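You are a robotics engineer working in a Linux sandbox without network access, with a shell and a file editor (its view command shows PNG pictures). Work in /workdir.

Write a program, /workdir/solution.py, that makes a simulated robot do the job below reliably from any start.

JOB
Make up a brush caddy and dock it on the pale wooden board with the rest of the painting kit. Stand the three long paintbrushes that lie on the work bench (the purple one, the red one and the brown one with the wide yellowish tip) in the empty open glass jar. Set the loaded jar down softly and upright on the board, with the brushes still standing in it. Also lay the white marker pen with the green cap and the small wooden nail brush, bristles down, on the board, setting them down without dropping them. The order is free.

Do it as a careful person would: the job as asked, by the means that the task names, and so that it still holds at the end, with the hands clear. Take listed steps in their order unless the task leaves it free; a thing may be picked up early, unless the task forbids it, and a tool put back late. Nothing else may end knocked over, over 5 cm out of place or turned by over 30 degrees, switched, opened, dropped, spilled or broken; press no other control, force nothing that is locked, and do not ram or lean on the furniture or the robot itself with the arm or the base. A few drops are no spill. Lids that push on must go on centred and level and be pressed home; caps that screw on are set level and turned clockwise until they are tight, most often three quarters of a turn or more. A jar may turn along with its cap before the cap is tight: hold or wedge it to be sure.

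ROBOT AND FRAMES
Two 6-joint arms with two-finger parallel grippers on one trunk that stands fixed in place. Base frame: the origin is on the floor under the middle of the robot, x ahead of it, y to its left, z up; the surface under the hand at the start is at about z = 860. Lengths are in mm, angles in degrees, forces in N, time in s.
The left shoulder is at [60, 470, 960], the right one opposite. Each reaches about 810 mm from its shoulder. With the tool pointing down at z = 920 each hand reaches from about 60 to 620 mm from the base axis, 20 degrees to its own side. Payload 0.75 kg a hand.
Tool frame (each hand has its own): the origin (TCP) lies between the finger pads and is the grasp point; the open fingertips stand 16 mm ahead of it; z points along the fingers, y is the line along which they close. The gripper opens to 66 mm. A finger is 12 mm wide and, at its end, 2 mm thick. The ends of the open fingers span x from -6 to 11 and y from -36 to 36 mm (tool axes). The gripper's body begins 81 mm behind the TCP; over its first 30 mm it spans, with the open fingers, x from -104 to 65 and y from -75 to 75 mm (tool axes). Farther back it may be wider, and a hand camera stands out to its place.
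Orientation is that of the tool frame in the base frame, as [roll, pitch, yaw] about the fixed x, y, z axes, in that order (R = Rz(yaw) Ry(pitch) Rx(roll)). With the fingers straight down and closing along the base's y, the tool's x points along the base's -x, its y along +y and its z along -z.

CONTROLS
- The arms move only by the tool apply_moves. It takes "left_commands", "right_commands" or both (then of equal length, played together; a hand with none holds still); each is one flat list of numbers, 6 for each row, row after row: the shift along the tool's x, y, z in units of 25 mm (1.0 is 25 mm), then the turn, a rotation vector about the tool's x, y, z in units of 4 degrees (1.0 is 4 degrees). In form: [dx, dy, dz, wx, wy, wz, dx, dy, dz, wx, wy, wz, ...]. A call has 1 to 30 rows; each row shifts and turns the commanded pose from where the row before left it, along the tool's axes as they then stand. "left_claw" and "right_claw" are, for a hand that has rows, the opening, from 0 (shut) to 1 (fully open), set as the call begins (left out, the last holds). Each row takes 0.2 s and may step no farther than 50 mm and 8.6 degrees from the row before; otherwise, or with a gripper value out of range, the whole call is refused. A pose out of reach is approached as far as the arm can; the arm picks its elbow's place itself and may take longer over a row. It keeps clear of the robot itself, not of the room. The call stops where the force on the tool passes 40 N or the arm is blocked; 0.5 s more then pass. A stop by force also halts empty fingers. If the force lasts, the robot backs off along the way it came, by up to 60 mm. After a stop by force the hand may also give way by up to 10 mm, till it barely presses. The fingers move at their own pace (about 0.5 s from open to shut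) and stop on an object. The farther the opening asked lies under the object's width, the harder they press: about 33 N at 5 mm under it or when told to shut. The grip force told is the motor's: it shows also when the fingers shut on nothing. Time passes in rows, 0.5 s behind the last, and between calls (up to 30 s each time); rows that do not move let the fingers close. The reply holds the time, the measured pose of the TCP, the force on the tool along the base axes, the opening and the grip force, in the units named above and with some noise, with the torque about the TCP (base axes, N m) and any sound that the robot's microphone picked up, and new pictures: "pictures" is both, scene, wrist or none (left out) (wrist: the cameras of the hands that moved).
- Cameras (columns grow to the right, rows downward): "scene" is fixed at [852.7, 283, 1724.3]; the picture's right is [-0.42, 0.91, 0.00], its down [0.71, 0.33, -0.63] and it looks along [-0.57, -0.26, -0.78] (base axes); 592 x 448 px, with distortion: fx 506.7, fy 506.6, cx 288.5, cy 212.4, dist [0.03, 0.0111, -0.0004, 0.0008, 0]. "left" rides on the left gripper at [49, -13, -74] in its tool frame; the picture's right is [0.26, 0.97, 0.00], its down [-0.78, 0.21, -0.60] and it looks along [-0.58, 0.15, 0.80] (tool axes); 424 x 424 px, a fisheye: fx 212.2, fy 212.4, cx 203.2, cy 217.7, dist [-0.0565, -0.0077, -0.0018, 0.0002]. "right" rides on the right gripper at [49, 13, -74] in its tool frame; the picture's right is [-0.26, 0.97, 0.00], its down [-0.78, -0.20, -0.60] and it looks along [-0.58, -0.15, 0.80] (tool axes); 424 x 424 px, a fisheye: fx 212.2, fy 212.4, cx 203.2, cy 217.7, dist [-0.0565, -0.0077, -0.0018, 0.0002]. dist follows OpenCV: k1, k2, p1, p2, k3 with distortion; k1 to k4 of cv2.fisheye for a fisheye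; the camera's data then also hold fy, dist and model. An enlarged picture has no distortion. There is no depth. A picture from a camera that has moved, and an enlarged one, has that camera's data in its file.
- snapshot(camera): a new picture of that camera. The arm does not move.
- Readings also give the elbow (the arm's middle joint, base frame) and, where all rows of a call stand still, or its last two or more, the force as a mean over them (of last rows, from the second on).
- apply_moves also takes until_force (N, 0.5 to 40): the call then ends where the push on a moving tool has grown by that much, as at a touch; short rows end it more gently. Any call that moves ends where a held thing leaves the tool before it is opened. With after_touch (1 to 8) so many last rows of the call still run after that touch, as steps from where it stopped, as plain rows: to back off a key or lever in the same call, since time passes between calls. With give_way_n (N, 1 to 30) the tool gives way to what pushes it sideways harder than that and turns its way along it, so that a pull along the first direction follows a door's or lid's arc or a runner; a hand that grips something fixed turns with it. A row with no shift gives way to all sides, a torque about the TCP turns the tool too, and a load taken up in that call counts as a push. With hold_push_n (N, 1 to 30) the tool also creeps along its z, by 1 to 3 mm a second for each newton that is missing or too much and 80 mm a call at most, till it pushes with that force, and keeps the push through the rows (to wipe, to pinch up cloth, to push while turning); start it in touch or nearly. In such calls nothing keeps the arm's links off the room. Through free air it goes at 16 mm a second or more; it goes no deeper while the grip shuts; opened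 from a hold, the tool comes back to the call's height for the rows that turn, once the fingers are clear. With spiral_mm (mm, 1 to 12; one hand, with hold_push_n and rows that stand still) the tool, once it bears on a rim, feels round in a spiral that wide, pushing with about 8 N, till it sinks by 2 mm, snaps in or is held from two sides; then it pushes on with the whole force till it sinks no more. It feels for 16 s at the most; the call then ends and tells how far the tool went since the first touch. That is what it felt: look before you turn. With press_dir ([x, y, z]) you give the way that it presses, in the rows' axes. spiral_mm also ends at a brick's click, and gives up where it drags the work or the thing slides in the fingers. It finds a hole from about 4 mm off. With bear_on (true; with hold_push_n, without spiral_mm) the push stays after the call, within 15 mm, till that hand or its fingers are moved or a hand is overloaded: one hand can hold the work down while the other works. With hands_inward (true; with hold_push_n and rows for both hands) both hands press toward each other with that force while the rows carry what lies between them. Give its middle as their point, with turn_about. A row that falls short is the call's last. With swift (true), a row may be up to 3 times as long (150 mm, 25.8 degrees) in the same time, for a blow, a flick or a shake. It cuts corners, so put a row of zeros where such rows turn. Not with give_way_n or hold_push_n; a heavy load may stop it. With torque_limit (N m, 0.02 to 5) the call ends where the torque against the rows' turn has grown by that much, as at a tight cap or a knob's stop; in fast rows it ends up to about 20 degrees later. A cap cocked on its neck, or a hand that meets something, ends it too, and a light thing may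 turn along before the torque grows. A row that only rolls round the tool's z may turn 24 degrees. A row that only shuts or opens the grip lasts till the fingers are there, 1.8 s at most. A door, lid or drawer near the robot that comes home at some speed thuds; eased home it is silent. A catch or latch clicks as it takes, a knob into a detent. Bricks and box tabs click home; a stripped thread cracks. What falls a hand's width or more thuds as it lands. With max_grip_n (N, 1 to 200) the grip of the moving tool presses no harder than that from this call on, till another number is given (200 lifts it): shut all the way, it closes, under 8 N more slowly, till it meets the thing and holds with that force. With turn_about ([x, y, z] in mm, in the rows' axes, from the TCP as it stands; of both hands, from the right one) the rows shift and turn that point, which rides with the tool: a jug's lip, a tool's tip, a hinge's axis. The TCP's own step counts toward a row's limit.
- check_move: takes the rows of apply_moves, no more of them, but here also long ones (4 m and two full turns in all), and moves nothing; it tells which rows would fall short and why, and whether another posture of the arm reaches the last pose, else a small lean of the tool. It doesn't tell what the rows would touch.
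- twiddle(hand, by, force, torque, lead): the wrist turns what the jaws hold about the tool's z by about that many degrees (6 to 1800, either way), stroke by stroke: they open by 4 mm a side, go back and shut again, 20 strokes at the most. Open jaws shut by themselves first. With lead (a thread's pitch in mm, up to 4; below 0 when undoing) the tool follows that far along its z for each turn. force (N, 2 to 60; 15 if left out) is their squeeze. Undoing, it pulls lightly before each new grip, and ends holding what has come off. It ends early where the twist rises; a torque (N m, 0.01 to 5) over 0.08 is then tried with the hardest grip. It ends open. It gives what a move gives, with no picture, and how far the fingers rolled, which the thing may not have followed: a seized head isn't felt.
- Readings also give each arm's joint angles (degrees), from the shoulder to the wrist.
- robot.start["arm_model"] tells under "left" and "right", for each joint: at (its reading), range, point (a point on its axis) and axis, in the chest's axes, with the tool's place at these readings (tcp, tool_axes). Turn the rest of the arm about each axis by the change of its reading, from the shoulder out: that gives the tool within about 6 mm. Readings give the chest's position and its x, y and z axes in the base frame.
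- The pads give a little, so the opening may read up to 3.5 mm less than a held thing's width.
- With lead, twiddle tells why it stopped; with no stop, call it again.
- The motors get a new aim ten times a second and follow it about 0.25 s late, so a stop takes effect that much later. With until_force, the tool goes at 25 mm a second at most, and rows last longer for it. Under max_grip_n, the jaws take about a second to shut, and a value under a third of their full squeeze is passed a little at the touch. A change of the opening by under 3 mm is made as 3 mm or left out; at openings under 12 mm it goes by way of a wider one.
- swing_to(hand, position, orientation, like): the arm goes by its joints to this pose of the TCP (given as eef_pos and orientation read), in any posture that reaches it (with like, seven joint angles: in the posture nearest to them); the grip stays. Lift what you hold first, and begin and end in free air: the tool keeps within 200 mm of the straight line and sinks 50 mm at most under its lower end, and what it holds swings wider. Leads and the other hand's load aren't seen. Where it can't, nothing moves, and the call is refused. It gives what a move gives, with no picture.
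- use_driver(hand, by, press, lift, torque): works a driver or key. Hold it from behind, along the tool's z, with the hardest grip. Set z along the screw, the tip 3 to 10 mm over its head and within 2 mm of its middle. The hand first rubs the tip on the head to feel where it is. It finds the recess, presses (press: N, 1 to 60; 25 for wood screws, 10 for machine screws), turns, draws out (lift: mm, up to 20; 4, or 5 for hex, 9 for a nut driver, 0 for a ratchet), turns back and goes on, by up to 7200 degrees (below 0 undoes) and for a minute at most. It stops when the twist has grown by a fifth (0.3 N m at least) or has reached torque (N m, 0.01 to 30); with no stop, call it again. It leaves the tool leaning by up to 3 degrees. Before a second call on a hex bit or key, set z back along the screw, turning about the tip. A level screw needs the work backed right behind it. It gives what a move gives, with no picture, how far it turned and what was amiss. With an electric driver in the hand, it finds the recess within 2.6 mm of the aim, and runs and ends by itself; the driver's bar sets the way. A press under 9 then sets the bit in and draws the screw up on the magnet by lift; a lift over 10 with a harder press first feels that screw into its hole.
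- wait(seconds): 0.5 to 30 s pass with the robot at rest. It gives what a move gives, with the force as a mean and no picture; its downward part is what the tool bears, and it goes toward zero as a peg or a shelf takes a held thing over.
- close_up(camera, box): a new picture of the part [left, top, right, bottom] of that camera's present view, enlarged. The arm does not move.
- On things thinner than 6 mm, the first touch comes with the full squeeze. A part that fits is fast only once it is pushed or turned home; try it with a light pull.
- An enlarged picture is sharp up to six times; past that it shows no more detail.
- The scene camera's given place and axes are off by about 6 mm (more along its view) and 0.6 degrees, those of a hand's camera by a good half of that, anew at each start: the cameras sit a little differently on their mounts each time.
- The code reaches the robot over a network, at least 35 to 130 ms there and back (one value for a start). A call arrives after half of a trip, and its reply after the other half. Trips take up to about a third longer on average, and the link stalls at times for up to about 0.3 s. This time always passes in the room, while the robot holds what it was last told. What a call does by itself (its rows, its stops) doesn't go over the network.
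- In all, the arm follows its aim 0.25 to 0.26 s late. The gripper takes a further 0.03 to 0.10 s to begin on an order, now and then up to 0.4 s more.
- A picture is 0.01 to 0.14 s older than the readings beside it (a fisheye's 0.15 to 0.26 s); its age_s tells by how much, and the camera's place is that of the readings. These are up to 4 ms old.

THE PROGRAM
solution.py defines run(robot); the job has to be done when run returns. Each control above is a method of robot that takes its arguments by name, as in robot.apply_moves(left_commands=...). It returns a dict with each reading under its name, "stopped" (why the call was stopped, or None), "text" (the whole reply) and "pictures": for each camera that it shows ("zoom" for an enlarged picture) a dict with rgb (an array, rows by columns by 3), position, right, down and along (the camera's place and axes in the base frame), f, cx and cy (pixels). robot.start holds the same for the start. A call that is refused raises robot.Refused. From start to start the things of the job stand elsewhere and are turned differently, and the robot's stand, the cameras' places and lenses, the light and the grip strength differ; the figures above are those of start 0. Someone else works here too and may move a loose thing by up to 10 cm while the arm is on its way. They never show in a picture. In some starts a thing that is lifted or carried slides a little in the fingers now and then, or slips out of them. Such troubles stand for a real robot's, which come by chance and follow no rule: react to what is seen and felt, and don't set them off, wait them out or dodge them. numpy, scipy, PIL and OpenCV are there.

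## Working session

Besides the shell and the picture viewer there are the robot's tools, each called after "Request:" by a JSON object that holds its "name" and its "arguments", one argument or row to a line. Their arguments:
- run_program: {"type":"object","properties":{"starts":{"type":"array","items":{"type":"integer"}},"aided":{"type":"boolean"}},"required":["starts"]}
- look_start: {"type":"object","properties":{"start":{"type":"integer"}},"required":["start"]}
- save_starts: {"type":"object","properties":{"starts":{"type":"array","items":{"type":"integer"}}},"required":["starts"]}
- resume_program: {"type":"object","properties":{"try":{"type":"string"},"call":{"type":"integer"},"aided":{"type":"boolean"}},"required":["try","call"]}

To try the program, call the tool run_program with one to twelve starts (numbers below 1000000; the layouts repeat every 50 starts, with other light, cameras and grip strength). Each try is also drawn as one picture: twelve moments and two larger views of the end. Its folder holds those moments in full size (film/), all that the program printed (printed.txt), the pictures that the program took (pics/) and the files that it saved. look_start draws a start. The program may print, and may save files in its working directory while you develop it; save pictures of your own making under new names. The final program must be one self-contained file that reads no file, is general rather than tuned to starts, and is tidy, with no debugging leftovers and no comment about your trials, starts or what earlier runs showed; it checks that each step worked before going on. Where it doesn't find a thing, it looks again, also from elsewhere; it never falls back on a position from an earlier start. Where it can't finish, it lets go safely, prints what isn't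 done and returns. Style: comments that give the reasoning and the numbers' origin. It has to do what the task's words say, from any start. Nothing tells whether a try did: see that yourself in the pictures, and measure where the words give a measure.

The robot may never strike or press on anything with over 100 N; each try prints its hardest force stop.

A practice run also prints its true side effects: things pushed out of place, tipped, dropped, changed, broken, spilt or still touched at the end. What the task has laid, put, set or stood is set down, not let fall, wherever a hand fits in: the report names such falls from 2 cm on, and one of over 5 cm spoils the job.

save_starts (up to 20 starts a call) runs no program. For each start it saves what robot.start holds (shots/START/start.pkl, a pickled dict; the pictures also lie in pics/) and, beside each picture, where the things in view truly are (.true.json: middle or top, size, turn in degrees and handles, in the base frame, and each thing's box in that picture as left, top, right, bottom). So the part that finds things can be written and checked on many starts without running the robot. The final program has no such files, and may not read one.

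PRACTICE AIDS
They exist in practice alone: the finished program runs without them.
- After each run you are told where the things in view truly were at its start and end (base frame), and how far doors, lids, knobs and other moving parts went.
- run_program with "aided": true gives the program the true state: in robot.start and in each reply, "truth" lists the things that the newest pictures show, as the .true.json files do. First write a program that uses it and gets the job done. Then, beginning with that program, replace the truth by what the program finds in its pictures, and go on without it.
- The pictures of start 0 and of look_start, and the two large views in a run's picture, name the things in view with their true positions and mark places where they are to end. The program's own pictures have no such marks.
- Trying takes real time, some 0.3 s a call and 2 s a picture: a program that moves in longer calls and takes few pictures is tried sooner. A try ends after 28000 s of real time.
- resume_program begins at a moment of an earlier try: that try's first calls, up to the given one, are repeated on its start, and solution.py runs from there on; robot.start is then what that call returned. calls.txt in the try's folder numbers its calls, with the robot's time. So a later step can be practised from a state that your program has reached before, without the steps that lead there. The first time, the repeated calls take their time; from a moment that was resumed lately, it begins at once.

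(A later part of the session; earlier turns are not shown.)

Request:
{"name": "run_program", "arguments": {
  "starts": [40,41,42,43,44,45,46,47,48,49]
}}

```text
start 40: the program ran to its end; ended at 335 s after 202 calls; force stops 1, the hardest at 40 N; side effects: none; picture: runs/042_start40/film.png
truly, at the start (base frame, mm): purple flat brush middle [452.0, 196.0, 865.0], turned -84.0 degrees; open empty jar middle [500.0, -12.0, 903.0], turned -33.0 degrees; red flat brush middle [377.0, 343.0, 865.0], turned 74.0 degrees; wide bristle brush middle [492.0, -323.0, 865.0], turned -83.0 degrees; birch painting panel middle [317.0, 10.0, 869.0], turned 172.0 degrees; marker pen middle [285.0, 277.0, 869.0], turned -104.0 degrees; nail brush middle [303.0, -336.0, 877.0], turned 125.0 degrees; pigment spoon middle [600.0, 225.0, 867.0], turned 5.0 degrees; navy jar lid middle [634.0, 81.0, 865.0], turned -90.0 degrees; red pigment jar middle [632.0, -133.0, 917.0], turned -90.0 degrees; red-stained jar lid middle [597.0, -38.0, 865.0], turned 90.0 degrees
truly, at the end (base frame, mm): purple flat brush middle [371.0, -6.0, 978.0], turned 6.0 degrees; open empty jar middle [358.0, -15.0, 921.0], turned -34.0 degrees; red flat brush middle [378.0, -7.0, 968.0], turned -6.0 degrees; wide bristle brush middle [379.0, -19.0, 970.0], turned -6.0 degrees; birch painting panel middle [317.0, 10.0, 869.0], turned 172.0 degrees; marker pen middle [322.0, 54.0, 887.0], turned 174.0 degrees; nail brush middle [275.0, 0.0, 895.0], turned 29.0 degrees; weighing dish middle [400.0, 540.0, 875.0], turned -90.0 degrees; recipe card middle [330.0, -780.0, 860.0], its own corners [[288.0, -719.0, 860.0], [296.0, -846.0, 860.0], [372.0, -841.0, 860.0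], [363.0, -714.0, 860.0]], 100% lying open; batch stamp middle [480.0, -720.0, 899.0], turned -90.0 degrees
Looking again: the purple brush is not where it was
The caddy and the kit are on the board.

start 41: the program ran to its end; ended at 346 s after 203 calls; force stops 0; side effects: none; picture: runs/042_start41/film.png
truly, at the start (base frame, mm): purple flat brush middle [390.0, 170.0, 865.0], turned -90.0 degrees; open empty jar middle [465.0, 23.0, 903.0], turned -48.0 degrees; red flat brush middle [323.0, 206.0, 865.0], turned 93.0 degrees; wide bristle brush middle [433.0, -345.0, 865.0], turned 85.0 degrees; birch painting panel middle [259.0, -63.0, 869.0], turned -111.0 degrees; marker pen middle [247.0, 224.0, 869.0], turned -102.0 degrees; nail brush middle [222.0, -319.0, 877.0], turned -82.0 degrees; red-stained jar lid middle [547.0, -88.0, 865.0], turned 90.0 degrees; red pigment jar middle [582.0, -183.0, 917.0], turned -90.0 degrees; pigment spoon middle [550.0, 175.0, 867.0], turned 5.0 degrees; navy jar lid middle [584.0, 31.0, 865.0], turned -90.0 degrees; violet pigment jar middle [620.0, -108.0, 917.0], turned -90.0 degrees; pencil middle [571.0, -242.0, 863.0], turned 157.0 degrees; lilac tissue middle [549.0, -303.0, 860.0], its own corners [[527.0, -226.0, 860.0], [476.0, -335.0, 860.0], [571.0, -379.0, 860.0], [622.0, -271.0, 860.0]], 100% lying open; white tissue middle [547.0, -324.0, 861.0], its own corners [[518.0, -250.0, 861.0], [477.0, -362.0, 860.0], [575.0, -398.0, 860.0], [616.0, -286.0, 862.0]], 100% lying open; violet-stained jar lid middle [621.0, -32.0, 865.0], turned 90.0 degrees
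truly, at the end (base frame, mm): purple flat brush middle [307.0, -38.0, 980.0], turned -46.0 degrees; open empty jar middle [303.0, -29.0, 921.0], turned -53.0 degrees; red flat brush middle [323.0, -35.0, 967.0], turned -19.0 degrees; wide bristle brush middle [319.0, -45.0, 972.0], turned -15.0 degrees; birch painting panel middle [256.0, -61.0, 869.0], turned -111.0 degrees; marker pen middle [222.0, -47.0, 887.0], turned 65.0 degrees; nail brush middle [262.0, -93.0, 895.0], turned 110.0 degrees; recipe card middle [280.0, -830.0, 860.0], its own corners [[238.0, -769.0, 860.0], [246.0, -896.0, 860.0], [322.0, -891.0, 860.0], [313.0, -764.0, 860.0]], 100% lying open; batch stamp middle [430.0, -770.0, 899.0], turned -90.0 degrees
truly, parts that move: right hot plate heat dial turns from 210 (shut) to 0 (open) degrees: 210 at the start, 210 to 210 on the way, 210 at the end
The caddy and the kit are on the board.

start 42: the program ran to its end; ended at 340 s after 203 calls; force stops 0; side effects: none; picture: runs/042_start42/film.png
truly, at the start (base frame, mm): purple flat brush middle [394.0, 106.0, 865.0], turned -85.0 degrees; open empty jar middle [468.0, 93.0, 903.0], turned 64.0 degrees; red flat brush middle [300.0, 300.0, 865.0], turned 75.0 degrees; wide bristle brush middle [388.0, -318.0, 865.0], turned 78.0 degrees; birch painting panel middle [244.0, -53.0, 869.0], turned -91.0 degrees; marker pen middle [231.0, 245.0, 869.0], turned -79.0 degrees; nail brush middle [273.0, -216.0, 877.0], turned 88.0 degrees; pigment spoon middle [550.0, 225.0, 867.0], turned 5.0 degrees; red pigment jar middle [582.0, -133.0, 917.0], turned -90.0 degrees; navy jar lid middle [584.0, 81.0, 865.0], turned -90.0 degrees; red-stained jar lid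 middle [547.0, -37.0, 865.0], turned 90.0 degrees; granite grinding slab middle [565.0, 385.0, 870.0], turned -87.0 degrees; lilac tissue middle [549.0, -253.0, 860.0], its own corners [[527.0, -176.0, 860.0], [476.0, -284.0, 860.0], [571.0, -329.0, 860.0], [622.0, -221.0, 860.0]], 100% lying open; pencil middle [571.0, -192.0, 863.0], turned 157.0 degrees; white tissue middle [547.0, -274.0, 861.0], its own corners [[518.0, -200.0, 861.0], [477.0, -312.0, 860.0], [575.0, -348.0, 860.0], [616.0, -236.0, 862.0]], 100% lying open; violet pigment jar middle [620.0, -58.0, 917.0], turned -90.0 degrees
truly, at the end (base frame, mm): purple flat brush middle [285.0, 1.0, 974.0], turned -6.0 degrees; open empty jar middle [262.0, -4.0, 921.0], turned 64.0 degrees; red flat brush middle [282.0, -9.0, 966.0], turned -13.0 degrees; wide bristle brush middle [261.0, 18.0, 972.0], turned 62.0 degrees; birch painting panel middle [244.0, -53.0, 869.0], turned -91.0 degrees; marker pen middle [196.0, -50.0, 887.0], turned -93.0 degrees; nail brush middle [258.0, -89.0, 895.0], turned -48.0 degrees; pestle middle [307.0, 729.0, 954.0], turned -34.0 degrees; weighing dish middle [350.0, 540.0, 875.0], turned -90.0 degrees; mortar middle [336.0, 710.0, 905.0], turned -60.0 degrees; recipe card middle [280.0, -780.0, 860.0], its own corners [[238.0, -719.0, 860.0], [247.0, -846.0, 860.0], [322.0, -841.0, 860.0], [313.0, -714.0, 860.0]], 100% lying open; porcelain muller middle [485.0, 560.0, 911.0], turned -90.0 degrees
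Looking again: the brown brush is not where it was
The caddy and the kit are on the board.

start 43: the program ran to its end; ended at 308 s after 180 calls; force stops 0; side effects: none; picture: runs/042_start43/film.png
truly, at the start (base frame, mm): purple flat brush middle [396.0, 183.0, 865.0], turned -109.0 degrees; open empty jar middle [434.0, -4.0, 903.0], turned -111.0 degrees; red flat brush middle [302.0, 182.0, 865.0], turned 88.0 degrees; wide bristle brush middle [413.0, -249.0, 865.0], turned -109.0 degrees; birch painting panel middle [256.0, -46.0, 869.0], turned 78.0 degrees; marker pen middle [232.0, 165.0, 869.0], turned -76.0 degrees; nail brush middle [278.0, -256.0, 877.0], turned -33.0 degrees; red-stained jar lid middle [547.0, -87.0, 865.0], turned 90.0 degrees; red pigment jar middle [582.0, -183.0, 917.0], turned -90.0 degrees; navy jar lid middle [584.0, 31.0, 865.0], turned -90.0 degrees; pigment spoon middle [550.0, 175.0, 867.0], turned 5.0 degrees; violet pigment jar middle [620.0, -108.0, 917.0], turned -90.0 degrees; pencil middle [571.0, -242.0, 863.0], turned 157.0 degrees; lilac tissue middle [549.0, -303.0, 860.0], its own corners [[527.0, -226.0, 860.0], [476.0, -334.0, 860.0], [571.0, -379.0, 860.0], [622.0, -271.0, 860.0]], 100% lying open; dried dye root middle [656.0, -233.0, 951.0], turned -115.0 degrees; white tissue middle [547.0, -324.0, 861.0], its own corners [[518.0, -250.0, 861.0], [477.0, -362.0, 860.0], [575.0, -398.0, 860.0], [616.0, -286.0, 862.0]], 100% lying open
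truly, at the end (base frame, mm): purple flat brush middle [310.0, -8.0, 972.0], turned -7.0 degrees; open empty jar middle [286.0, -6.0, 921.0], turned -111.0 degrees; red flat brush middle [306.0, 2.0, 968.0], turned 0.0 degrees; wide bristle brush middle [305.0, -18.0, 971.0], turned -9.0 degrees; birch painting panel middle [253.0, -45.0, 869.0], turned 78.0 degrees; marker pen middle [213.0, -37.0, 887.0], turned 76.0 degrees; nail brush middle [261.0, -82.0, 895.0], turned 119.0 degrees; recipe card middle [280.0, -830.0, 860.0], its own corners [[238.0, -769.0, 860.0], [247.0, -896.0, 860.0], [322.0, -891.0, 860.0], [313.0, -764.0, 860.0]], 100% lying open; porcelain muller middle [485.0, 510.0, 911.0], turned -90.0 degrees; batch stamp middle [430.0, -770.0, 899.0], turned -90.0 degrees
truly, parts that move: right hot plate heat dial turns from 210 (shut) to 0 (open) degrees: 210 at the start, 210 to 210 on the way, 210 at the end
The caddy and the kit are on the board.

start 44: the program ran to its end; ended at 317 s after 185 calls; force stops 0; side effects: none; picture: runs/042_start44/film.png
truly, at the start (base frame, mm): purple flat brush middle [416.0, 208.0, 865.0], turned -111.0 degrees; open empty jar middle [493.0, 46.0, 903.0], turned -102.0 degrees; red flat brush middle [350.0, 170.0, 865.0], turned -90.0 degrees; wide bristle brush middle [458.0, -288.0, 865.0], turned -97.0 degrees; birch painting panel middle [325.0, -60.0, 869.0], turned -22.0 degrees; marker pen middle [261.0, 221.0, 869.0], turned -101.0 degrees; nail brush middle [307.0, -356.0, 877.0], turned -63.0 degrees; red pigment jar middle [632.0, -183.0, 917.0], turned -90.0 degrees; red-stained jar lid middle [597.0, -88.0, 865.0], turned 90.0 degrees; lilac tissue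 middle [599.0, -303.0, 860.0], its own corners [[577.0, -226.0, 860.0], [526.0, -335.0, 860.0], [621.0, -379.0, 860.0], [672.0, -271.0, 860.0]], 100% lying open; pencil middle [621.0, -242.0, 863.0], turned 157.0 degrees; white tissue middle [597.0, -324.0, 861.0], its own corners [[568.0, -250.0, 861.0], [527.0, -362.0, 860.0], [625.0, -398.0, 860.0], [666.0, -286.0, 862.0]], 100% lying open; violet pigment jar middle [670.0, -108.0, 917.0], turned -90.0 degrees; dried dye root middle [712.0, -238.0, 952.0], turned -119.0 degrees; ochre pigment jar middle [693.0, -228.0, 918.0], turned -90.0 degrees; navy jar lid middle [634.0, 31.0, 865.0], turned -90.0 degrees
truly, at the end (base frame, mm): purple flat brush middle [384.0, -97.0, 972.0], turned 5.0 degrees; open empty jar middle [360.0, -100.0, 921.0], turned -101.0 degrees; red flat brush middle [377.0, -87.0, 968.0], turned 12.0 degrees; wide bristle brush middle [382.0, -107.0, 974.0], turned 21.0 degrees; birch painting panel middle [325.0, -60.0, 869.0], turned -21.0 degrees; marker pen middle [340.0, -20.0, 887.0], turned 155.0 degrees; nail brush middle [284.0, -65.0, 895.0], turned 18.0 degrees; recipe card middle [330.0, -830.0, 860.0], its own corners [[288.0, -769.0, 860.0], [296.0, -896.0, 860.0], [372.0, -891.0, 860.0], [363.0, -764.0, 860.0]], 100% lying open; batch stamp middle [480.0, -770.0, 899.0], turned -90.0 degrees
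truly, parts that move: right hot plate heat dial turns from 210 (shut) to 0 (open) degrees: 210 at the start, 210 to 210 on the way, 210 at the end
The caddy and the kit are on the board.

start 45: the program ran to its end; ended at 341 s after 205 calls; force stops 0; side effects: none; picture: runs/042_start45/film.png
truly, at the start (base frame, mm): purple flat brush middle [466.0, 194.0, 865.0], turned 79.0 degrees; open empty jar middle [556.0, 78.0, 903.0], turned -1.0 degrees; red flat brush middle [400.0, 208.0, 865.0], turned 86.0 degrees; wide bristle brush middle [438.0, -282.0, 865.0], turned 87.0 degrees; birch painting panel middle [318.0, -10.0, 869.0], turned -86.0 degrees; marker pen middle [296.0, 205.0, 869.0], turned -177.0 degrees; nail brush middle [346.0, -325.0, 877.0], turned 50.0 degrees; red pigment jar middle [632.0, -133.0, 917.0], turned -90.0 degrees; red-stained jar lid middle [597.0, -37.0, 865.0], turned 90.0 degrees; lilac tissue middle [599.0, -253.0, 860.0], its own corners [[577.0, -176.0, 860.0], [526.0, -284.0, 860.0], [621.0, -329.0, 860.0], [672.0, -221.0, 860.0]], 100% lying open
truly, at the end (base frame, mm): purple flat brush middle [358.0, 44.0, 973.0], turned 14.0 degrees; open empty jar middle [334.0, 39.0, 921.0], turned -2.0 degrees; red flat brush middle [351.0, 52.0, 968.0], turned 19.0 degrees; wide bristle brush middle [355.0, 31.0, 971.0], turned 4.0 degrees; birch painting panel middle [316.0, -10.0, 869.0], turned -86.0 degrees; marker pen middle [274.0, -11.0, 887.0], turned 97.0 degrees; nail brush middle [342.0, -46.0, 895.0], turned -50.0 degrees; weighing dish middle [400.0, 540.0, 875.0], turned -90.0 degrees; mortar middle [386.0, 710.0, 905.0], turned -60.0 degrees; recipe card middle [330.0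, -780.0, 860.0], its own corners [[288.0, -719.0, 860.0], [297.0, -846.0, 860.0], [372.0, -841.0, 860.0], [363.0, -714.0, 860.0]], 100% lying open; porcelain muller middle [535.0, 560.0, 911.0], turned -90.0 degrees
The caddy and the kit are on the board.

start 46: the program ran to its end; ended at 307 s after 186 calls; force stops 0; side effects: none; picture: runs/042_start46/film.png
truly, at the start (base frame, mm): purple flat brush middle [390.0, 220.0, 865.0], turned -90.0 degrees; open empty jar middle [456.0, 93.0, 903.0], turned 82.0 degrees; red flat brush middle [327.0, 206.0, 865.0], turned -77.0 degrees; wide bristle brush middle [412.0, -190.0, 865.0], turned 89.0 degrees; birch painting panel middle [290.0, -10.0, 869.0], turned -90.0 degrees; marker pen middle [230.0, 269.0, 869.0], turned 59.0 degrees; nail brush middle [318.0, -248.0, 877.0], turned 53.0 degrees; pigment spoon middle [550.0, 225.0, 867.0], turned 5.0 degrees; red pigment jar middle [582.0, -133.0, 917.0], turned -90.0 degrees; red-stained jar lid middle [547.0, -38.0, 865.0], turned 90.0 degrees; navy jar lid middle [584.0, 81.0, 865.0], turned -90.0 degrees; violet pigment jar middle [620.0, -58.0, 917.0], turned -90.0 degrees; pencil middle [571.0, -192.0, 863.0], turned 157.0 degrees; lilac tissue middle [549.0, -253.0, 860.0], its own corners [[527.0, -176.0, 860.0], [476.0, -285.0, 860.0], [571.0, -329.0, 860.0], [622.0, -221.0, 860.0]], 100% lying open; granite grinding slab middle [565.0, 385.0, 870.0], turned -87.0 degrees; white tissue middle [547.0, -274.0, 861.0], its own corners [[518.0, -200.0, 861.0], [477.0, -312.0, 860.0], [575.0, -348.0, 860.0], [616.0, -236.0, 862.0]], 100% lying open
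truly, at the end (base frame, mm): purple flat brush middle [338.0, 43.0, 974.0], turned -6.0 degrees; open empty jar middle [316.0, 36.0, 921.0], turned 77.0 degrees; red flat brush middle [327.0, 38.0, 972.0], turned -8.0 degrees; wide bristle brush middle [337.0, 33.0, 969.0], turned -7.0 degrees; birch painting panel middle [287.0, -10.0, 869.0], turned -90.0 degrees; marker pen middle [246.0, -6.0, 887.0], turned 89.0 degrees; nail brush middle [307.0, -46.0, 895.0], turned 127.0 degrees; weighing dish middle [350.0, 540.0, 875.0], turned -90.0 degrees; recipe card middle [280.0, -780.0, 860.0], its own corners [[238.0, -719.0, 860.0], [246.0, -846.0, 860.0], [322.0, -841.0, 860.0], [313.0, -714.0, 860.0]], 100% lying open; porcelain muller middle [485.0, 560.0, 911.0], turned -90.0 degrees; batch stamp middle [430.0, -720.0, 899.0], turned -90.0 degrees
truly, parts that move: right hot plate heat dial turns from 210 (shut) to 0 (open) degrees: 210 at the start, 210 to 210 on the way, 210 at the end
The caddy and the kit are on the board.

start 47: the program ran to its end; ended at 326 s after 187 calls; force stops 0; side effects: none; picture: runs/042_start47/film.png
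truly, at the start (base frame, mm): purple flat brush middle [415.0, 228.0, 865.0], turned 38.0 degrees; open empty jar middle [465.0, 16.0, 903.0], turned -161.0 degrees; red flat brush middle [300.0, 382.0, 865.0], turned -34.0 degrees; wide bristle brush middle [385.0, -246.0, 865.0], turned -11.0 degrees; birch painting panel middle [340.0, 40.0, 869.0], turned -90.0 degrees; marker pen middle [272.0, 219.0, 869.0], turned -111.0 degrees; nail brush middle [320.0, -140.0, 877.0], turned -115.0 degrees; red pigment jar middle [632.0, -83.0, 917.0], turned -90.0 degrees; pigment spoon middle [600.0, 275.0, 867.0], turned 5.0 degrees; navy jar lid middle [634.0, 131.0, 865.0], turned -90.0 degrees; red-stained jar lid middle [597.0, 12.0, 865.0], turned 90.0 degrees; lilac tissue middle [599.0, -203.0, 860.0], its own corners [[577.0, -126.0, 860.0], [526.0, -235.0, 860.0], [621.0, -279.0, 860.0], [672.0, -171.0, 860.0]], 100% lying open; white tissue middle [597.0, -224.0, 861.0], its own corners [[568.0, -150.0, 861.0], [527.0, -262.0, 860.0], [625.0, -298.0, 860.0], [666.0, -186.0, 862.0]], 100% lying open; pencil middle [621.0, -142.0, 863.0], turned 157.0 degrees
truly, at the end (base frame, mm): purple flat brush middle [383.0, -12.0, 973.0], turned 6.0 degrees; open empty jar middle [359.0, -12.0, 921.0], turned -160.0 degrees; red flat brush middle [378.0, -2.0, 967.0], turned 12.0 degrees; wide bristle brush middle [378.0, -24.0, 972.0], turned -4.0 degrees; birch painting panel middle [341.0, 40.0, 869.0], turned -90.0 degrees; marker pen middle [296.0, 40.0, 887.0], turned 94.0 degrees; nail brush middle [351.0, 79.0, 895.0], turned -130.0 degrees; recipe card middle [330.0, -730.0, 860.0], its own corners [[288.0, -669.0, 860.0], [296.0, -796.0, 860.0],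 [372.0, -791.0, 860.0], [363.0, -664.0, 860.0]], 100% lying open; batch stamp middle [480.0, -670.0, 899.0], turned -90.0 degrees; porcelain muller middle [535.0, 610.0, 911.0], turned -90.0 degrees; ink pad middle [380.0, -900.0, 868.0], turned -90.0 degrees
Looking again: the nail brush is not where it was
The caddy and the kit are on the board.

start 48: the program ran to its end; ended at 724 s after 402 calls; force stops 2, the hardest at 40 N; side effects: none; picture: runs/042_start48/film.png
truly, at the start (base frame, mm): purple flat brush middle [440.0, 220.0, 865.0], turned -90.0 degrees; open empty jar middle [459.0, 59.0, 903.0], turned 23.0 degrees; red flat brush middle [374.0, 261.0, 865.0], turned -89.0 degrees; wide bristle brush middle [446.0, -305.0, 865.0], turned 72.0 degrees; birch painting panel middle [331.0, -9.0, 869.0], turned -94.0 degrees; marker pen middle [274.0, 311.0, 869.0], turned 98.0 degrees; nail brush middle [338.0, -294.0, 877.0], turned -98.0 degrees; red-stained jar lid middle [597.0, -37.0, 865.0], turned 90.0 degrees; red pigment jar middle [632.0, -133.0, 917.0], turned -90.0 degrees
truly, at the end (base frame, mm): purple flat brush middle [382.0, 45.0, 973.0], turned -7.0 degrees; open empty jar middle [358.0, 42.0, 921.0], turned 18.0 degrees; red flat brush middle [369.0, 44.0, 972.0], turned -3.0 degrees; wide bristle brush middle [379.0, 34.0, 970.0], turned -11.0 degrees; birch painting panel middle [331.0, -9.0, 869.0], turned -94.0 degrees; marker pen middle [289.0, -9.0, 887.0], turned 85.0 degrees; nail brush middle [348.0, -43.0, 895.0], turned 124.0 degrees; pestle middle [357.0, 729.0, 954.0], turned -34.0 degrees; weighing dish middle [400.0, 540.0, 875.0], turned -90.0 degrees; mortar middle [386.0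, 710.0, 905.0], turned -60.0 degrees; batch stamp middle [480.0, -720.0, 899.0], turned -90.0 degrees; porcelain muller middle [535.0, 560.0, 911.0], turned -90.0 degrees
Looking again: the red brush is not where it was
Looking again: the red brush has slipped in the fingers
Looking again: the left hand was stopped: stopped in row 4 (left hand): the force on the tool passed its limit at 40 N (the readings are from after the stop); the commanded pose is now the measured one
Looking again: the red brush has slipped in the fingers
Looking again: the left hand was stopped: stopped in row 4 (left hand): the force on the tool passed its limit at 40 N (the readings are from after the stop); the commanded pose is now the measured one
Looking again: the red brush has slipped in the fingers
Looking again: the red brush has slipped in the fingers
The caddy and the kit are on the board.

start 49: the program ran to its end; ended at 341 s after 214 calls; force stops 0; side effects: none; picture: runs/042_start49/film.png
truly, at the start (base frame, mm): purple flat brush middle [465.0, 351.0, 865.0], turned 82.0 degrees; open empty jar middle [533.0, 96.0, 903.0], turned -157.0 degrees; red flat brush middle [411.0, 318.0, 865.0], turned -87.0 degrees; wide bristle brush middle [447.0, -148.0, 865.0], turned -174.0 degrees; birch painting panel middle [390.0, -10.0, 869.0], turned -90.0 degrees; marker pen middle [334.0, 234.0, 869.0], turned 110.0 degrees; nail brush middle [383.0, -350.0, 877.0], turned -134.0 degrees
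truly, at the end (base frame, mm): purple flat brush middle [436.0, 35.0, 972.0], turned 0.0 degrees; open empty jar middle [412.0, 34.0, 921.0], turned -156.0 degrees; red flat brush middle [406.0, 13.0, 970.0], turned -67.0 degrees; wide bristle brush middle [432.0, 24.0, 971.0], turned -5.0 degrees; birch painting panel middle [388.0, -10.0, 869.0], turned -90.0 degrees; marker pen middle [344.0, -9.0, 887.0], turned 87.0 degrees; nail brush middle [404.0, -48.0, 895.0], turned 134.0 degrees; weighing dish middle [450.0, 540.0, 875.0], turned -90.0 degrees; recipe card middle [380.0, -780.0, 860.0], its own corners [[338.0, -719.0, 860.0], [346.0, -846.0, 860.0], [422.0, -841.0, 860.0], [413.0, -714.0, 860.0]], 100% lying open; batch stamp middle [530.0, -720.0, 899.0], turned -90.0 degrees
truly, parts that move: right hot plate heat dial turns from 210 (shut) to 0 (open) degrees: 210 at the start, 210 to 210 on the way, 210 at the end
The caddy and the kit are on the board.
```

```bash
cd /workdir; ls runs | tail -15; ls runs/042_start48; cat runs/042_start48/printed.txt; cp solution.py /tmp/solution_042.py; cp -r dev /tmp/dev_042
```

```text
041_start931
041_start932
041_start933
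041_start936
041_start938
042_start40
042_start41
042_start42
042_start43
042_start44
042_start45
042_start46
042_start47
042_start48
042_start49
calls.txt
film
film.png
pics
printed.txt
solution.py
Looking again: the red brush is not where it was
Looking again: the red brush has slipped in the fingers
Looking again: the left hand was stopped: stopped in row 4 (left hand): the force on the tool passed its limit at 40 N (the readings are from after the stop); the commanded pose is now the measured one
Looking again: the red brush has slipped in the fingers
Looking again: the left hand was stopped: stopped in row 4 (left hand): the force on the tool passed its limit at 40 N (the readings are from after the stop); the commanded pose is now the measured one
Looking again: the red brush has slipped in the fingers
Looking again: the red brush has slipped in the fingers
The caddy and the kit are on the board.
```

View /workdir/runs/042_start48/film.png

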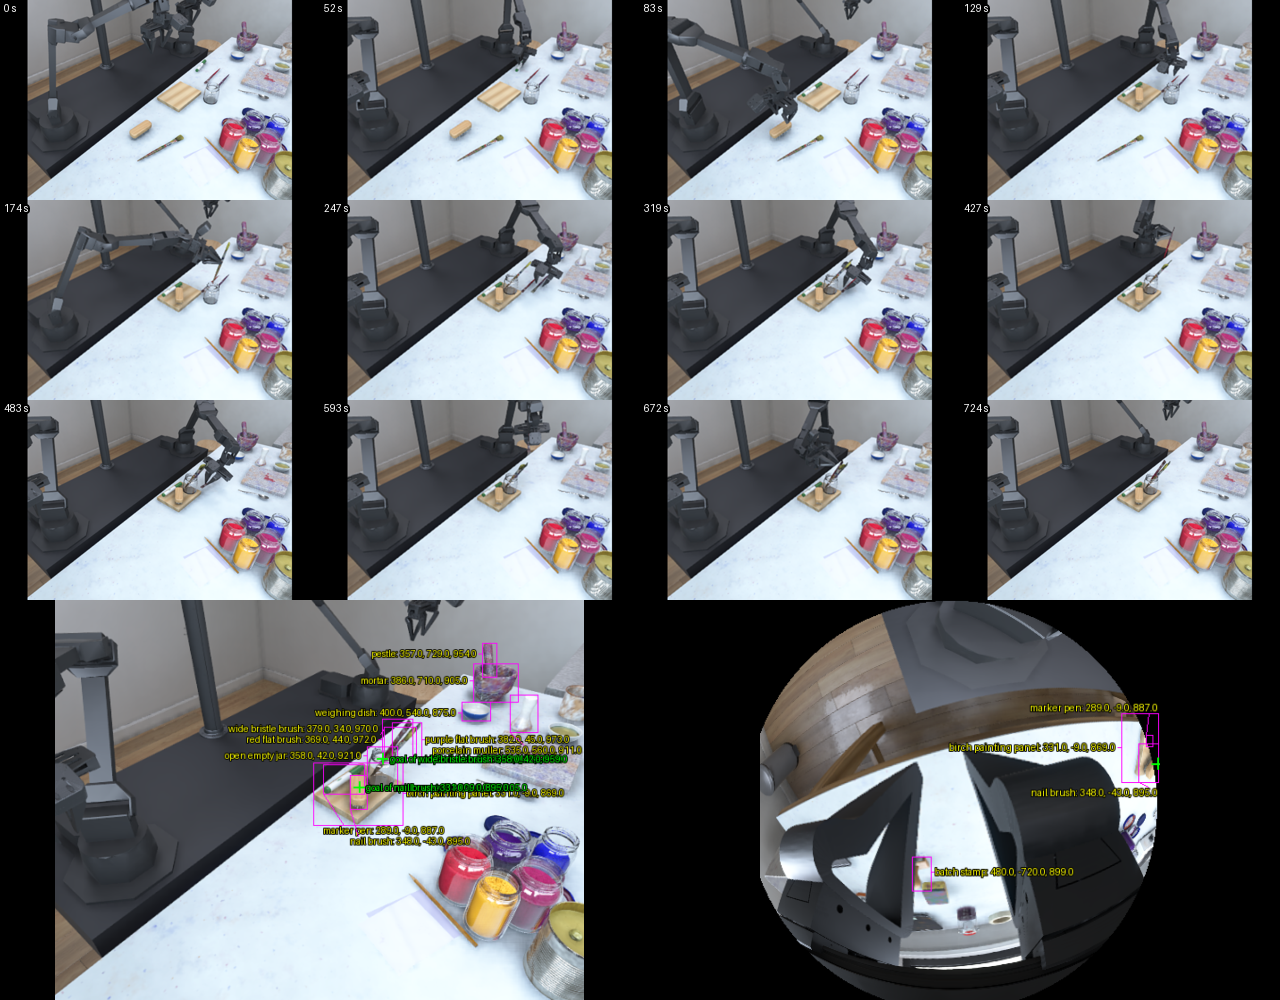

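```bash
cd /workdir; wc -l dev/p*.py; cat dev/p5*.py
```

```text
   21 dev/p0_head.py
  106 dev/p1_geom.py
  534 dev/p2_vision.py
  151 dev/p3_arm.py
  177 dev/p4_scene.py
  270 dev/p5_plan.py
  418 dev/p6_job.py
   34 dev/probe_arm.py
   24 dev/probe_head.py
   72 dev/probe_phys.py
   33 dev/probe_push.py
 1840 total
# ------------------------------------------------------------------ planning

class Solid:
    """Convex bodies that move as one, for measuring how near they come to points."""

    def __init__(self, bodies):
        faces = [np.unique(ConvexHull(body).equations.round(2), axis=0) for body in bodies]
        self.corners, self.faces = np.vstack(bodies), np.vstack(faces)
        self.firsts = np.cumsum([0] + [len(f) for f in faces[:-1]])

    def clearance(self, points, p=0.0, R=np.eye(3)):
        """The least distance (30 at most, below 0 inside) of the points from the bodies at a pose."""
        own = (points - p) @ R
        own = own[np.all((own > self.corners.min(0) - 30) & (own < self.corners.max(0) + 30), axis=1)]
        if not len(own):
            return 30.0
        beyond = own @ self.faces[:, :3].T + self.faces[:, 3]
        return min(np.maximum.reduceat(beyond, self.firsts, axis=1).min(), 30.0)


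class Grasp:
    """A way to hold a thing: the tool's axes and place in the thing's own frame.

    The tool's x points along `azimuth` there; it is leant by `tilt` and rolled about the thing's length."""

    def __init__(self, side, name, azimuth, tilt, roll=0):
        self.side, self.name, self.azimuth, self.tilt, self.roll = side, name, azimuth, tilt, roll
        self.axes = turn([1, 0, 0], roll) @ tool_axes(azimuth, tilt)
        self.place = THINGS[name]["grip"] - self.axes[:, 2] * THINGS[name]["ahead"]

    def rolled(self, roll):
        """The hold once the fingers have shut, which turns a long thing square to them; a round one may be rolled."""
        azimuth = self.azimuth if self.name == "jar" else 180 * round(self.azimuth / 180)
        return Grasp(self.side, self.name, azimuth, self.tilt, roll)

    def resembles(self, other):
        return ((self.side, self.name) == (other.side, other.name)
                and max(abs(wrap(self.azimuth - other.azimuth)), abs(self.tilt - other.tilt)) <= 10)

    def load(self):
        return (Sighting(self.name, np.zeros(3)).body() - self.place) @ self.axes

    def at(self, thing, above=0):
        """The tool's pose with the thing at a sighting, or that much above it."""
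        return thing.place(self.place)[0] + UP * above, turn(UP, thing.yaw) @ self.axes

    def upright(self, tip, azimuth, lean):
        """The tool's pose with a brush on end, its bristles up and leaning away from the hand."""
        R, square = turn(UP, azimuth) @ turn([0, 1, 0], lean - 90), self.rolled(0)
        own_tip = THINGS[self.name]["outline"].min(0)[0], 0, THINGS[self.name]["level"]
        return tip + R @ (square.place - own_tip), R @ square.axes


def cheapest(options):
    """The (cost, choice) pair of least cost."""
    return min(options, key=lambda option: option[0], default=(np.inf, None))


def crowding(room, wanted):
    return max(wanted - room, 0) ** 2 / wanted


# Places on the board (x, y, yaw in its frame) that leave 14 mm or more between the things, and 7 mm to the edge.
LAYOUT = {"marker": (0, -44, 0), "nail brush": (-40, 18, 140), "jar": (47, 22, 0)}
# Missing toward the edge does less harm than landing on something, by about so many mm.
EDGE_SLACK = {"marker": 2, "nail brush": 6, "jar": 4}
# A brush's way into the jar: its tip's height, how far that is toward the hand, and the lean.
# It ends almost as it will rest, with the tip at the near wall, so that it has no way to fall.
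WAY_IN = [(JAR_HEIGHT + 14, 3, HANGING_LEAN), (JAR_HEIGHT - 30, 5, 12), (11, 19, 16)]
HOVER = 60      # from here the hand camera sees a whole brush


class Planner:
    """Chooses hands, grasps, places and routes, by their cost in reach and in room."""

    def __init__(self, scene, failed):
        self.scene, self.failed = scene, failed

    def cost(self, side, poses, hand, obstacles):
        total = 0.0
        for p, R in poses:
            q = reachable(side, p, R)
            if q is None:
                return np.inf
            # A stretched elbow, a straight wrist or a joint near its end leaves no room for corrections.
            total += (crowding(q[2], STRETCHED) * 1.5 + max(30 - q[4], 0) / 6
                      + np.maximum(12 - np.minimum(q - JOINT_LOW, JOINT_HIGH - q), 0).sum() / 6)
            # One view overrates the clutter's height, so it counts for less than known things.
            total += (crowding(hand.clearance(obstacles, p, R), 22)
                      + crowding(hand.clearance(self.scene.clutter, p, R), 22) / 4)
        return total

    def grasps(self, name):
        """(cost, grasp) for each way to pick a thing up that is within reach."""
        thing, hand = self.scene.seen[name], Solid(hand_bodies(THINGS[name]["gap"]))
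        obstacles = self.scene.obstacles(name, "board" if thing.p[2] > BENCH_Z else None)
        if name == "jar":       # from the robot's side, the hand halfway down so as to stay under the brushes
            azimuths, tilts, best, rolls = range(110, 251, 10), (-35, -45, -55), -45, [0]
        elif name in BRUSHES:   # leant toward the handle, the hand will slope down toward the jar
            azimuths, tilts, best, rolls = [180], range(-20, 26, 5), 15, [0, 10, -10, 20, -20]
        else:
            azimuths, tilts, best = [0, 180], range(-40, 31, 10), 0
            rolls = [0, 15, -15] if name == "marker" else [0]

        def rated(side, azimuth, tilt, roll):
            grasp = Grasp(side, name, azimuth, tilt, roll)
            above = self.before_jar(grasp, thing) if name == "jar" else grasp.at(thing, HOVER)
            cost = self.cost(side, [grasp.at(thing), above], hand, obstacles) + abs(tilt - best) / 10 + abs(roll) / 5
            if name == "jar":
                cost += self.blinding(hand, above)
            return cost + 3 * sum(map(grasp.resembles, self.failed)), grasp

        for side, azimuth, tilt in product(SHOULDER, azimuths, tilts):
            # The last joint can't turn all the way round; where it would have to, the hand comes askew.
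            for skew in [0] if name == "jar" else (0, 16, -16):
                cost, grasp = cheapest(rated(side, azimuth + skew, tilt, roll) for roll in rolls)
                if cost < np.inf:
                    yield cost + abs(skew) / 4, grasp
                    break

    def blinding(self, hand, pose):
        """The cost of a hand that hides the jar's mouth from the fixed camera."""
        mouth = self.scene.seen["jar"].p + UP * JAR_HEIGHT
        sight = mouth + np.outer(np.arange(40, 400, 15), unit(self.scene.overview.position - mouth))
        return min(crowding(hand.clearance(sight, *pose), 30) / 4, 8)

    @staticmethod
    def before_jar(grasp, jar):
        """The pose in front of the jar from which the fingers slide level round its neck."""
        p, R = grasp.at(jar)
        return p + 55 * heading(jar.yaw + grasp.azimuth), R

    def setting(self, grasp, spot):
        """(cost, (grasp, spot)) of the best way to set a thing down at a spot, turned as it may be."""
        name = grasp.name
        hand = Solid(hand_bodies(THINGS[name]["width"] + 10))
        obstacles = self.scene.obstacles(name, "board", "standing" if name == "jar" else None)
        options = []
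        for swing, roll in product((0, 20, -20, 40, -40) if name == "jar" else (0, 180),
                                   (0, 15, -15, 30, -30) if name == "marker" else [0]):
            hold, turned = grasp.rolled(roll), Sighting(name, spot.p, (0 if name == "jar" else spot.yaw) + swing)
            cost = self.cost(grasp.side, [hold.at(turned), hold.at(turned, 40)], hand, obstacles)
            options.append((cost + abs(roll) / 5 + abs(wrap(swing, 180)) / 40, (hold, turned)))
        return cheapest(options)

    def standing(self, grasp):
        """(cost, azimuth) of the best side from which to stand a brush in the jar."""
        jar, hand = self.scene.seen["jar"], Solid(hand_bodies(24))
        obstacles = self.scene.obstacles(grasp.name, "standing")
        options = []
        for azimuth in range(-70, 71, 10):
            poses = [grasp.upright(jar.p + UP * height, azimuth, lean)
                     for height, lean in ((JAR_HEIGHT + 30, HANGING_LEAN), (11, 16))]
            # Near straight ahead, both hands lean their brushes the same way, clear of the hand that comes next.
            cost = self.cost(grasp.side, poses, hand, obstacles) + abs(azimuth) / 25
            options.append((cost + (self.blinding(hand, poses[0]) if cost < np.inf else 0), azimuth))
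        return cheapest(options)

    def gauging_spot(self, grasp, azimuth):
        """A bare spot near the jar on which the held brush can be stood on end, or None."""
        jar, hand = self.scene.seen["jar"], Solid(hand_bodies(10) + [grasp.rolled(0).load()])
        obstacles, options = self.scene.obstacles(grasp.name), []
        for spot in self.scene.bare_spots(jar.p):
            # Near the jar the arm errs alike; 130 mm off, the jar can't have been pushed there meanwhile.
            distance = np.linalg.norm(spot - jar.p)
            if distance > 130:
                poses = [grasp.upright(spot + UP * height, azimuth, HANGING_LEAN) for height in (-20, 30)]
                options.append((self.cost(grasp.side, poses, hand, obstacles) + distance / 40, spot))
        cost, spot = cheapest(options)
        return spot if cost < 25 else None

    def best_grasp(self, name, spot=None):
        """(cost, grasp) for picking a thing up and bringing it to its place."""
        best = np.inf, None
        for cost, grasp in sorted(self.grasps(name), key=lambda option: option[0]):
            if cost < best[0]:
                onward = self.standing(grasp) if name in BRUSHES else self.setting(grasp, spot)
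                best = cheapest([best, (cost + onward[0], grasp)])
        return best

    def cost_after_docking(self, name, spots):
        """What moving a thing would cost if the jar stood on the board already."""
        later = copy.copy(self.scene)
        later.seen = dict(later.seen, jar=Sighting("jar", spots["jar"].p))
        return Planner(later, self.failed).best_grasp(name, spots.get(name))[0]

    def spots(self, mirror):
        """The layout on the board as it lies now, mirrored along its length and its width by two signs."""
        board = self.scene.seen["board"]
        return {name: Sighting(name, board.place(np.multiply((x, y), mirror))[0] + UP * BOARD_HEIGHT,
                               board.yaw + yaw * mirror[0] * mirror[1]) for name, (x, y, yaw) in LAYOUT.items()}

    def layout(self):
        """The spots that agree with what is on the board, and of those the ones that are easiest to reach."""
        seen, options = self.scene.seen, []
        laid = [name for name in LAYOUT if self.scene.on_board(name)]
        for mirror in product((1, -1), repeat=2):
            spots = self.spots(mirror)
            cost = sum(np.linalg.norm(seen[name].p - spots[name].p) for name in laid)
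            if len(laid) < 2:   # the board may overhang the near edge of the bench, so the heavy jar goes far from that
                cost += -spots["jar"].p[0] / 15 + sum(min(self.best_grasp(name, spots[name])[0], 50)
                                                      for name in LAYOUT if name in seen and name not in laid)
            options.append((cost, spots))
        return cheapest(options)[1]

    def roomiest(self, name, spots):
        """(room, spot): a thing's spot, shifted to where the others leave it the most room."""
        scene, spot = self.scene, spots[name]
        others = [scene.seen[other] if scene.on_board(other) else spots[other] for other in LAYOUT if other != name]
        points = np.vstack([other.ring(5) for other in others])
        solid, ring, options = Solid([spot.body()]), spot.ring(0), []
        for shift in View.grid(np.zeros(3), (24, 24), 2).reshape(-1, 3):
            inset = scene.seen["board"].inset(ring + shift)
            room = min(solid.clearance(points, shift), inset + EDGE_SLACK[name] * (inset > 1))
            options.append((np.linalg.norm(shift) / 20 - room, (room, Sighting(name, spot.p + shift, spot.yaw))))
        return cheapest(options)[1]

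    def in_the_way(self, laid, spots):
        """If too little room is left for a thing that is still to come, the laid one that is farthest off its spot."""
        if laid and any(self.roomiest(name, spots)[0] < 8 for name in LAYOUT if not self.scene.on_board(name)):
            return max(laid, key=lambda name: np.linalg.norm(self.scene.seen[name].p - spots[name].p))
        return None

    def route(self, arm, p, R):
        """Poses on the lowest way to a pose that keeps the hand and its load clear of everything."""
        name = arm.held and arm.held.name
        solid = Solid(arm.bodies())
        obstacles = self.scene.obstacles(name)
        wanted = 16 if name == "jar" else 28        # the lower the jar is carried, the less a slip can harm it
        if joints_for(arm.side, p, R) is None:
            raise Trouble("the %s hand cannot reach %s" % (arm.side, np.round(p)))
        starts, jar = [arm.p], self.scene.seen.get("jar")
        if name and jar and np.linalg.norm((arm.p - jar.p)[:2]) < 200:
            # A load that is under the leaning brushes has to get away from the jar before it can rise.
            aside = arm.p + 70 * unit(at_height(arm.p - jar.p, 0))
            starts += [aside] * (reachable(arm.side, aside, arm.R) is not None)
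        options = []
        for start, rise, pull in product(starts, (0, 20, 40, 70, 110, 160, 220), (0, 80)):
            level = min(arm.p[2], p[2]) + rise
            tops = [(self.raised(arm.side, at, axes, level, pull), axes) for at, axes in ((start, arm.R), (p, R))]
            stops = [(start, arm.R), *tops, (p, R)]
            path = [arm.q]
            for at, axes in stops:
                leg = arm.route(path[-1], at, axes, 15)
                if leg is None:
                    break
                path += leg
            else:
                cost = len(path) / 10 + pull / 40
                for at, axes in (pose_at(arm.side, q) for q in path):
                    lowest = at[2] + (solid.corners @ axes[2]).min() - BENCH_Z
                    cost += (crowding(min(solid.clearance(obstacles, at, axes), lowest), wanted)
                             + crowding(solid.clearance(self.scene.clutter, at, axes), wanted) / 4)
                options.append((cost, stops))
        if not options:
            raise Trouble("the %s hand has no way to %s" % (arm.side, np.round(p)))
        return cheapest(options)[1]

    @staticmethod
    def raised(side, p, R, level, pull):
        """A point over p at the level, drawn toward the shoulder by `pull` and as far as reach demands."""
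        inward = unit(at_height(SHOULDER[side] - p, 0))
        for extra in range(0, 200, 10):
            point = at_height(p, max(p[2], level)) + inward * (pull + extra)
            q = reachable(side, point, R)
            if q is not None and q[2] > min(45, joints_for(side, p, R)[2] - 2):
                return point
        return at_height(p, max(p[2], level))
```

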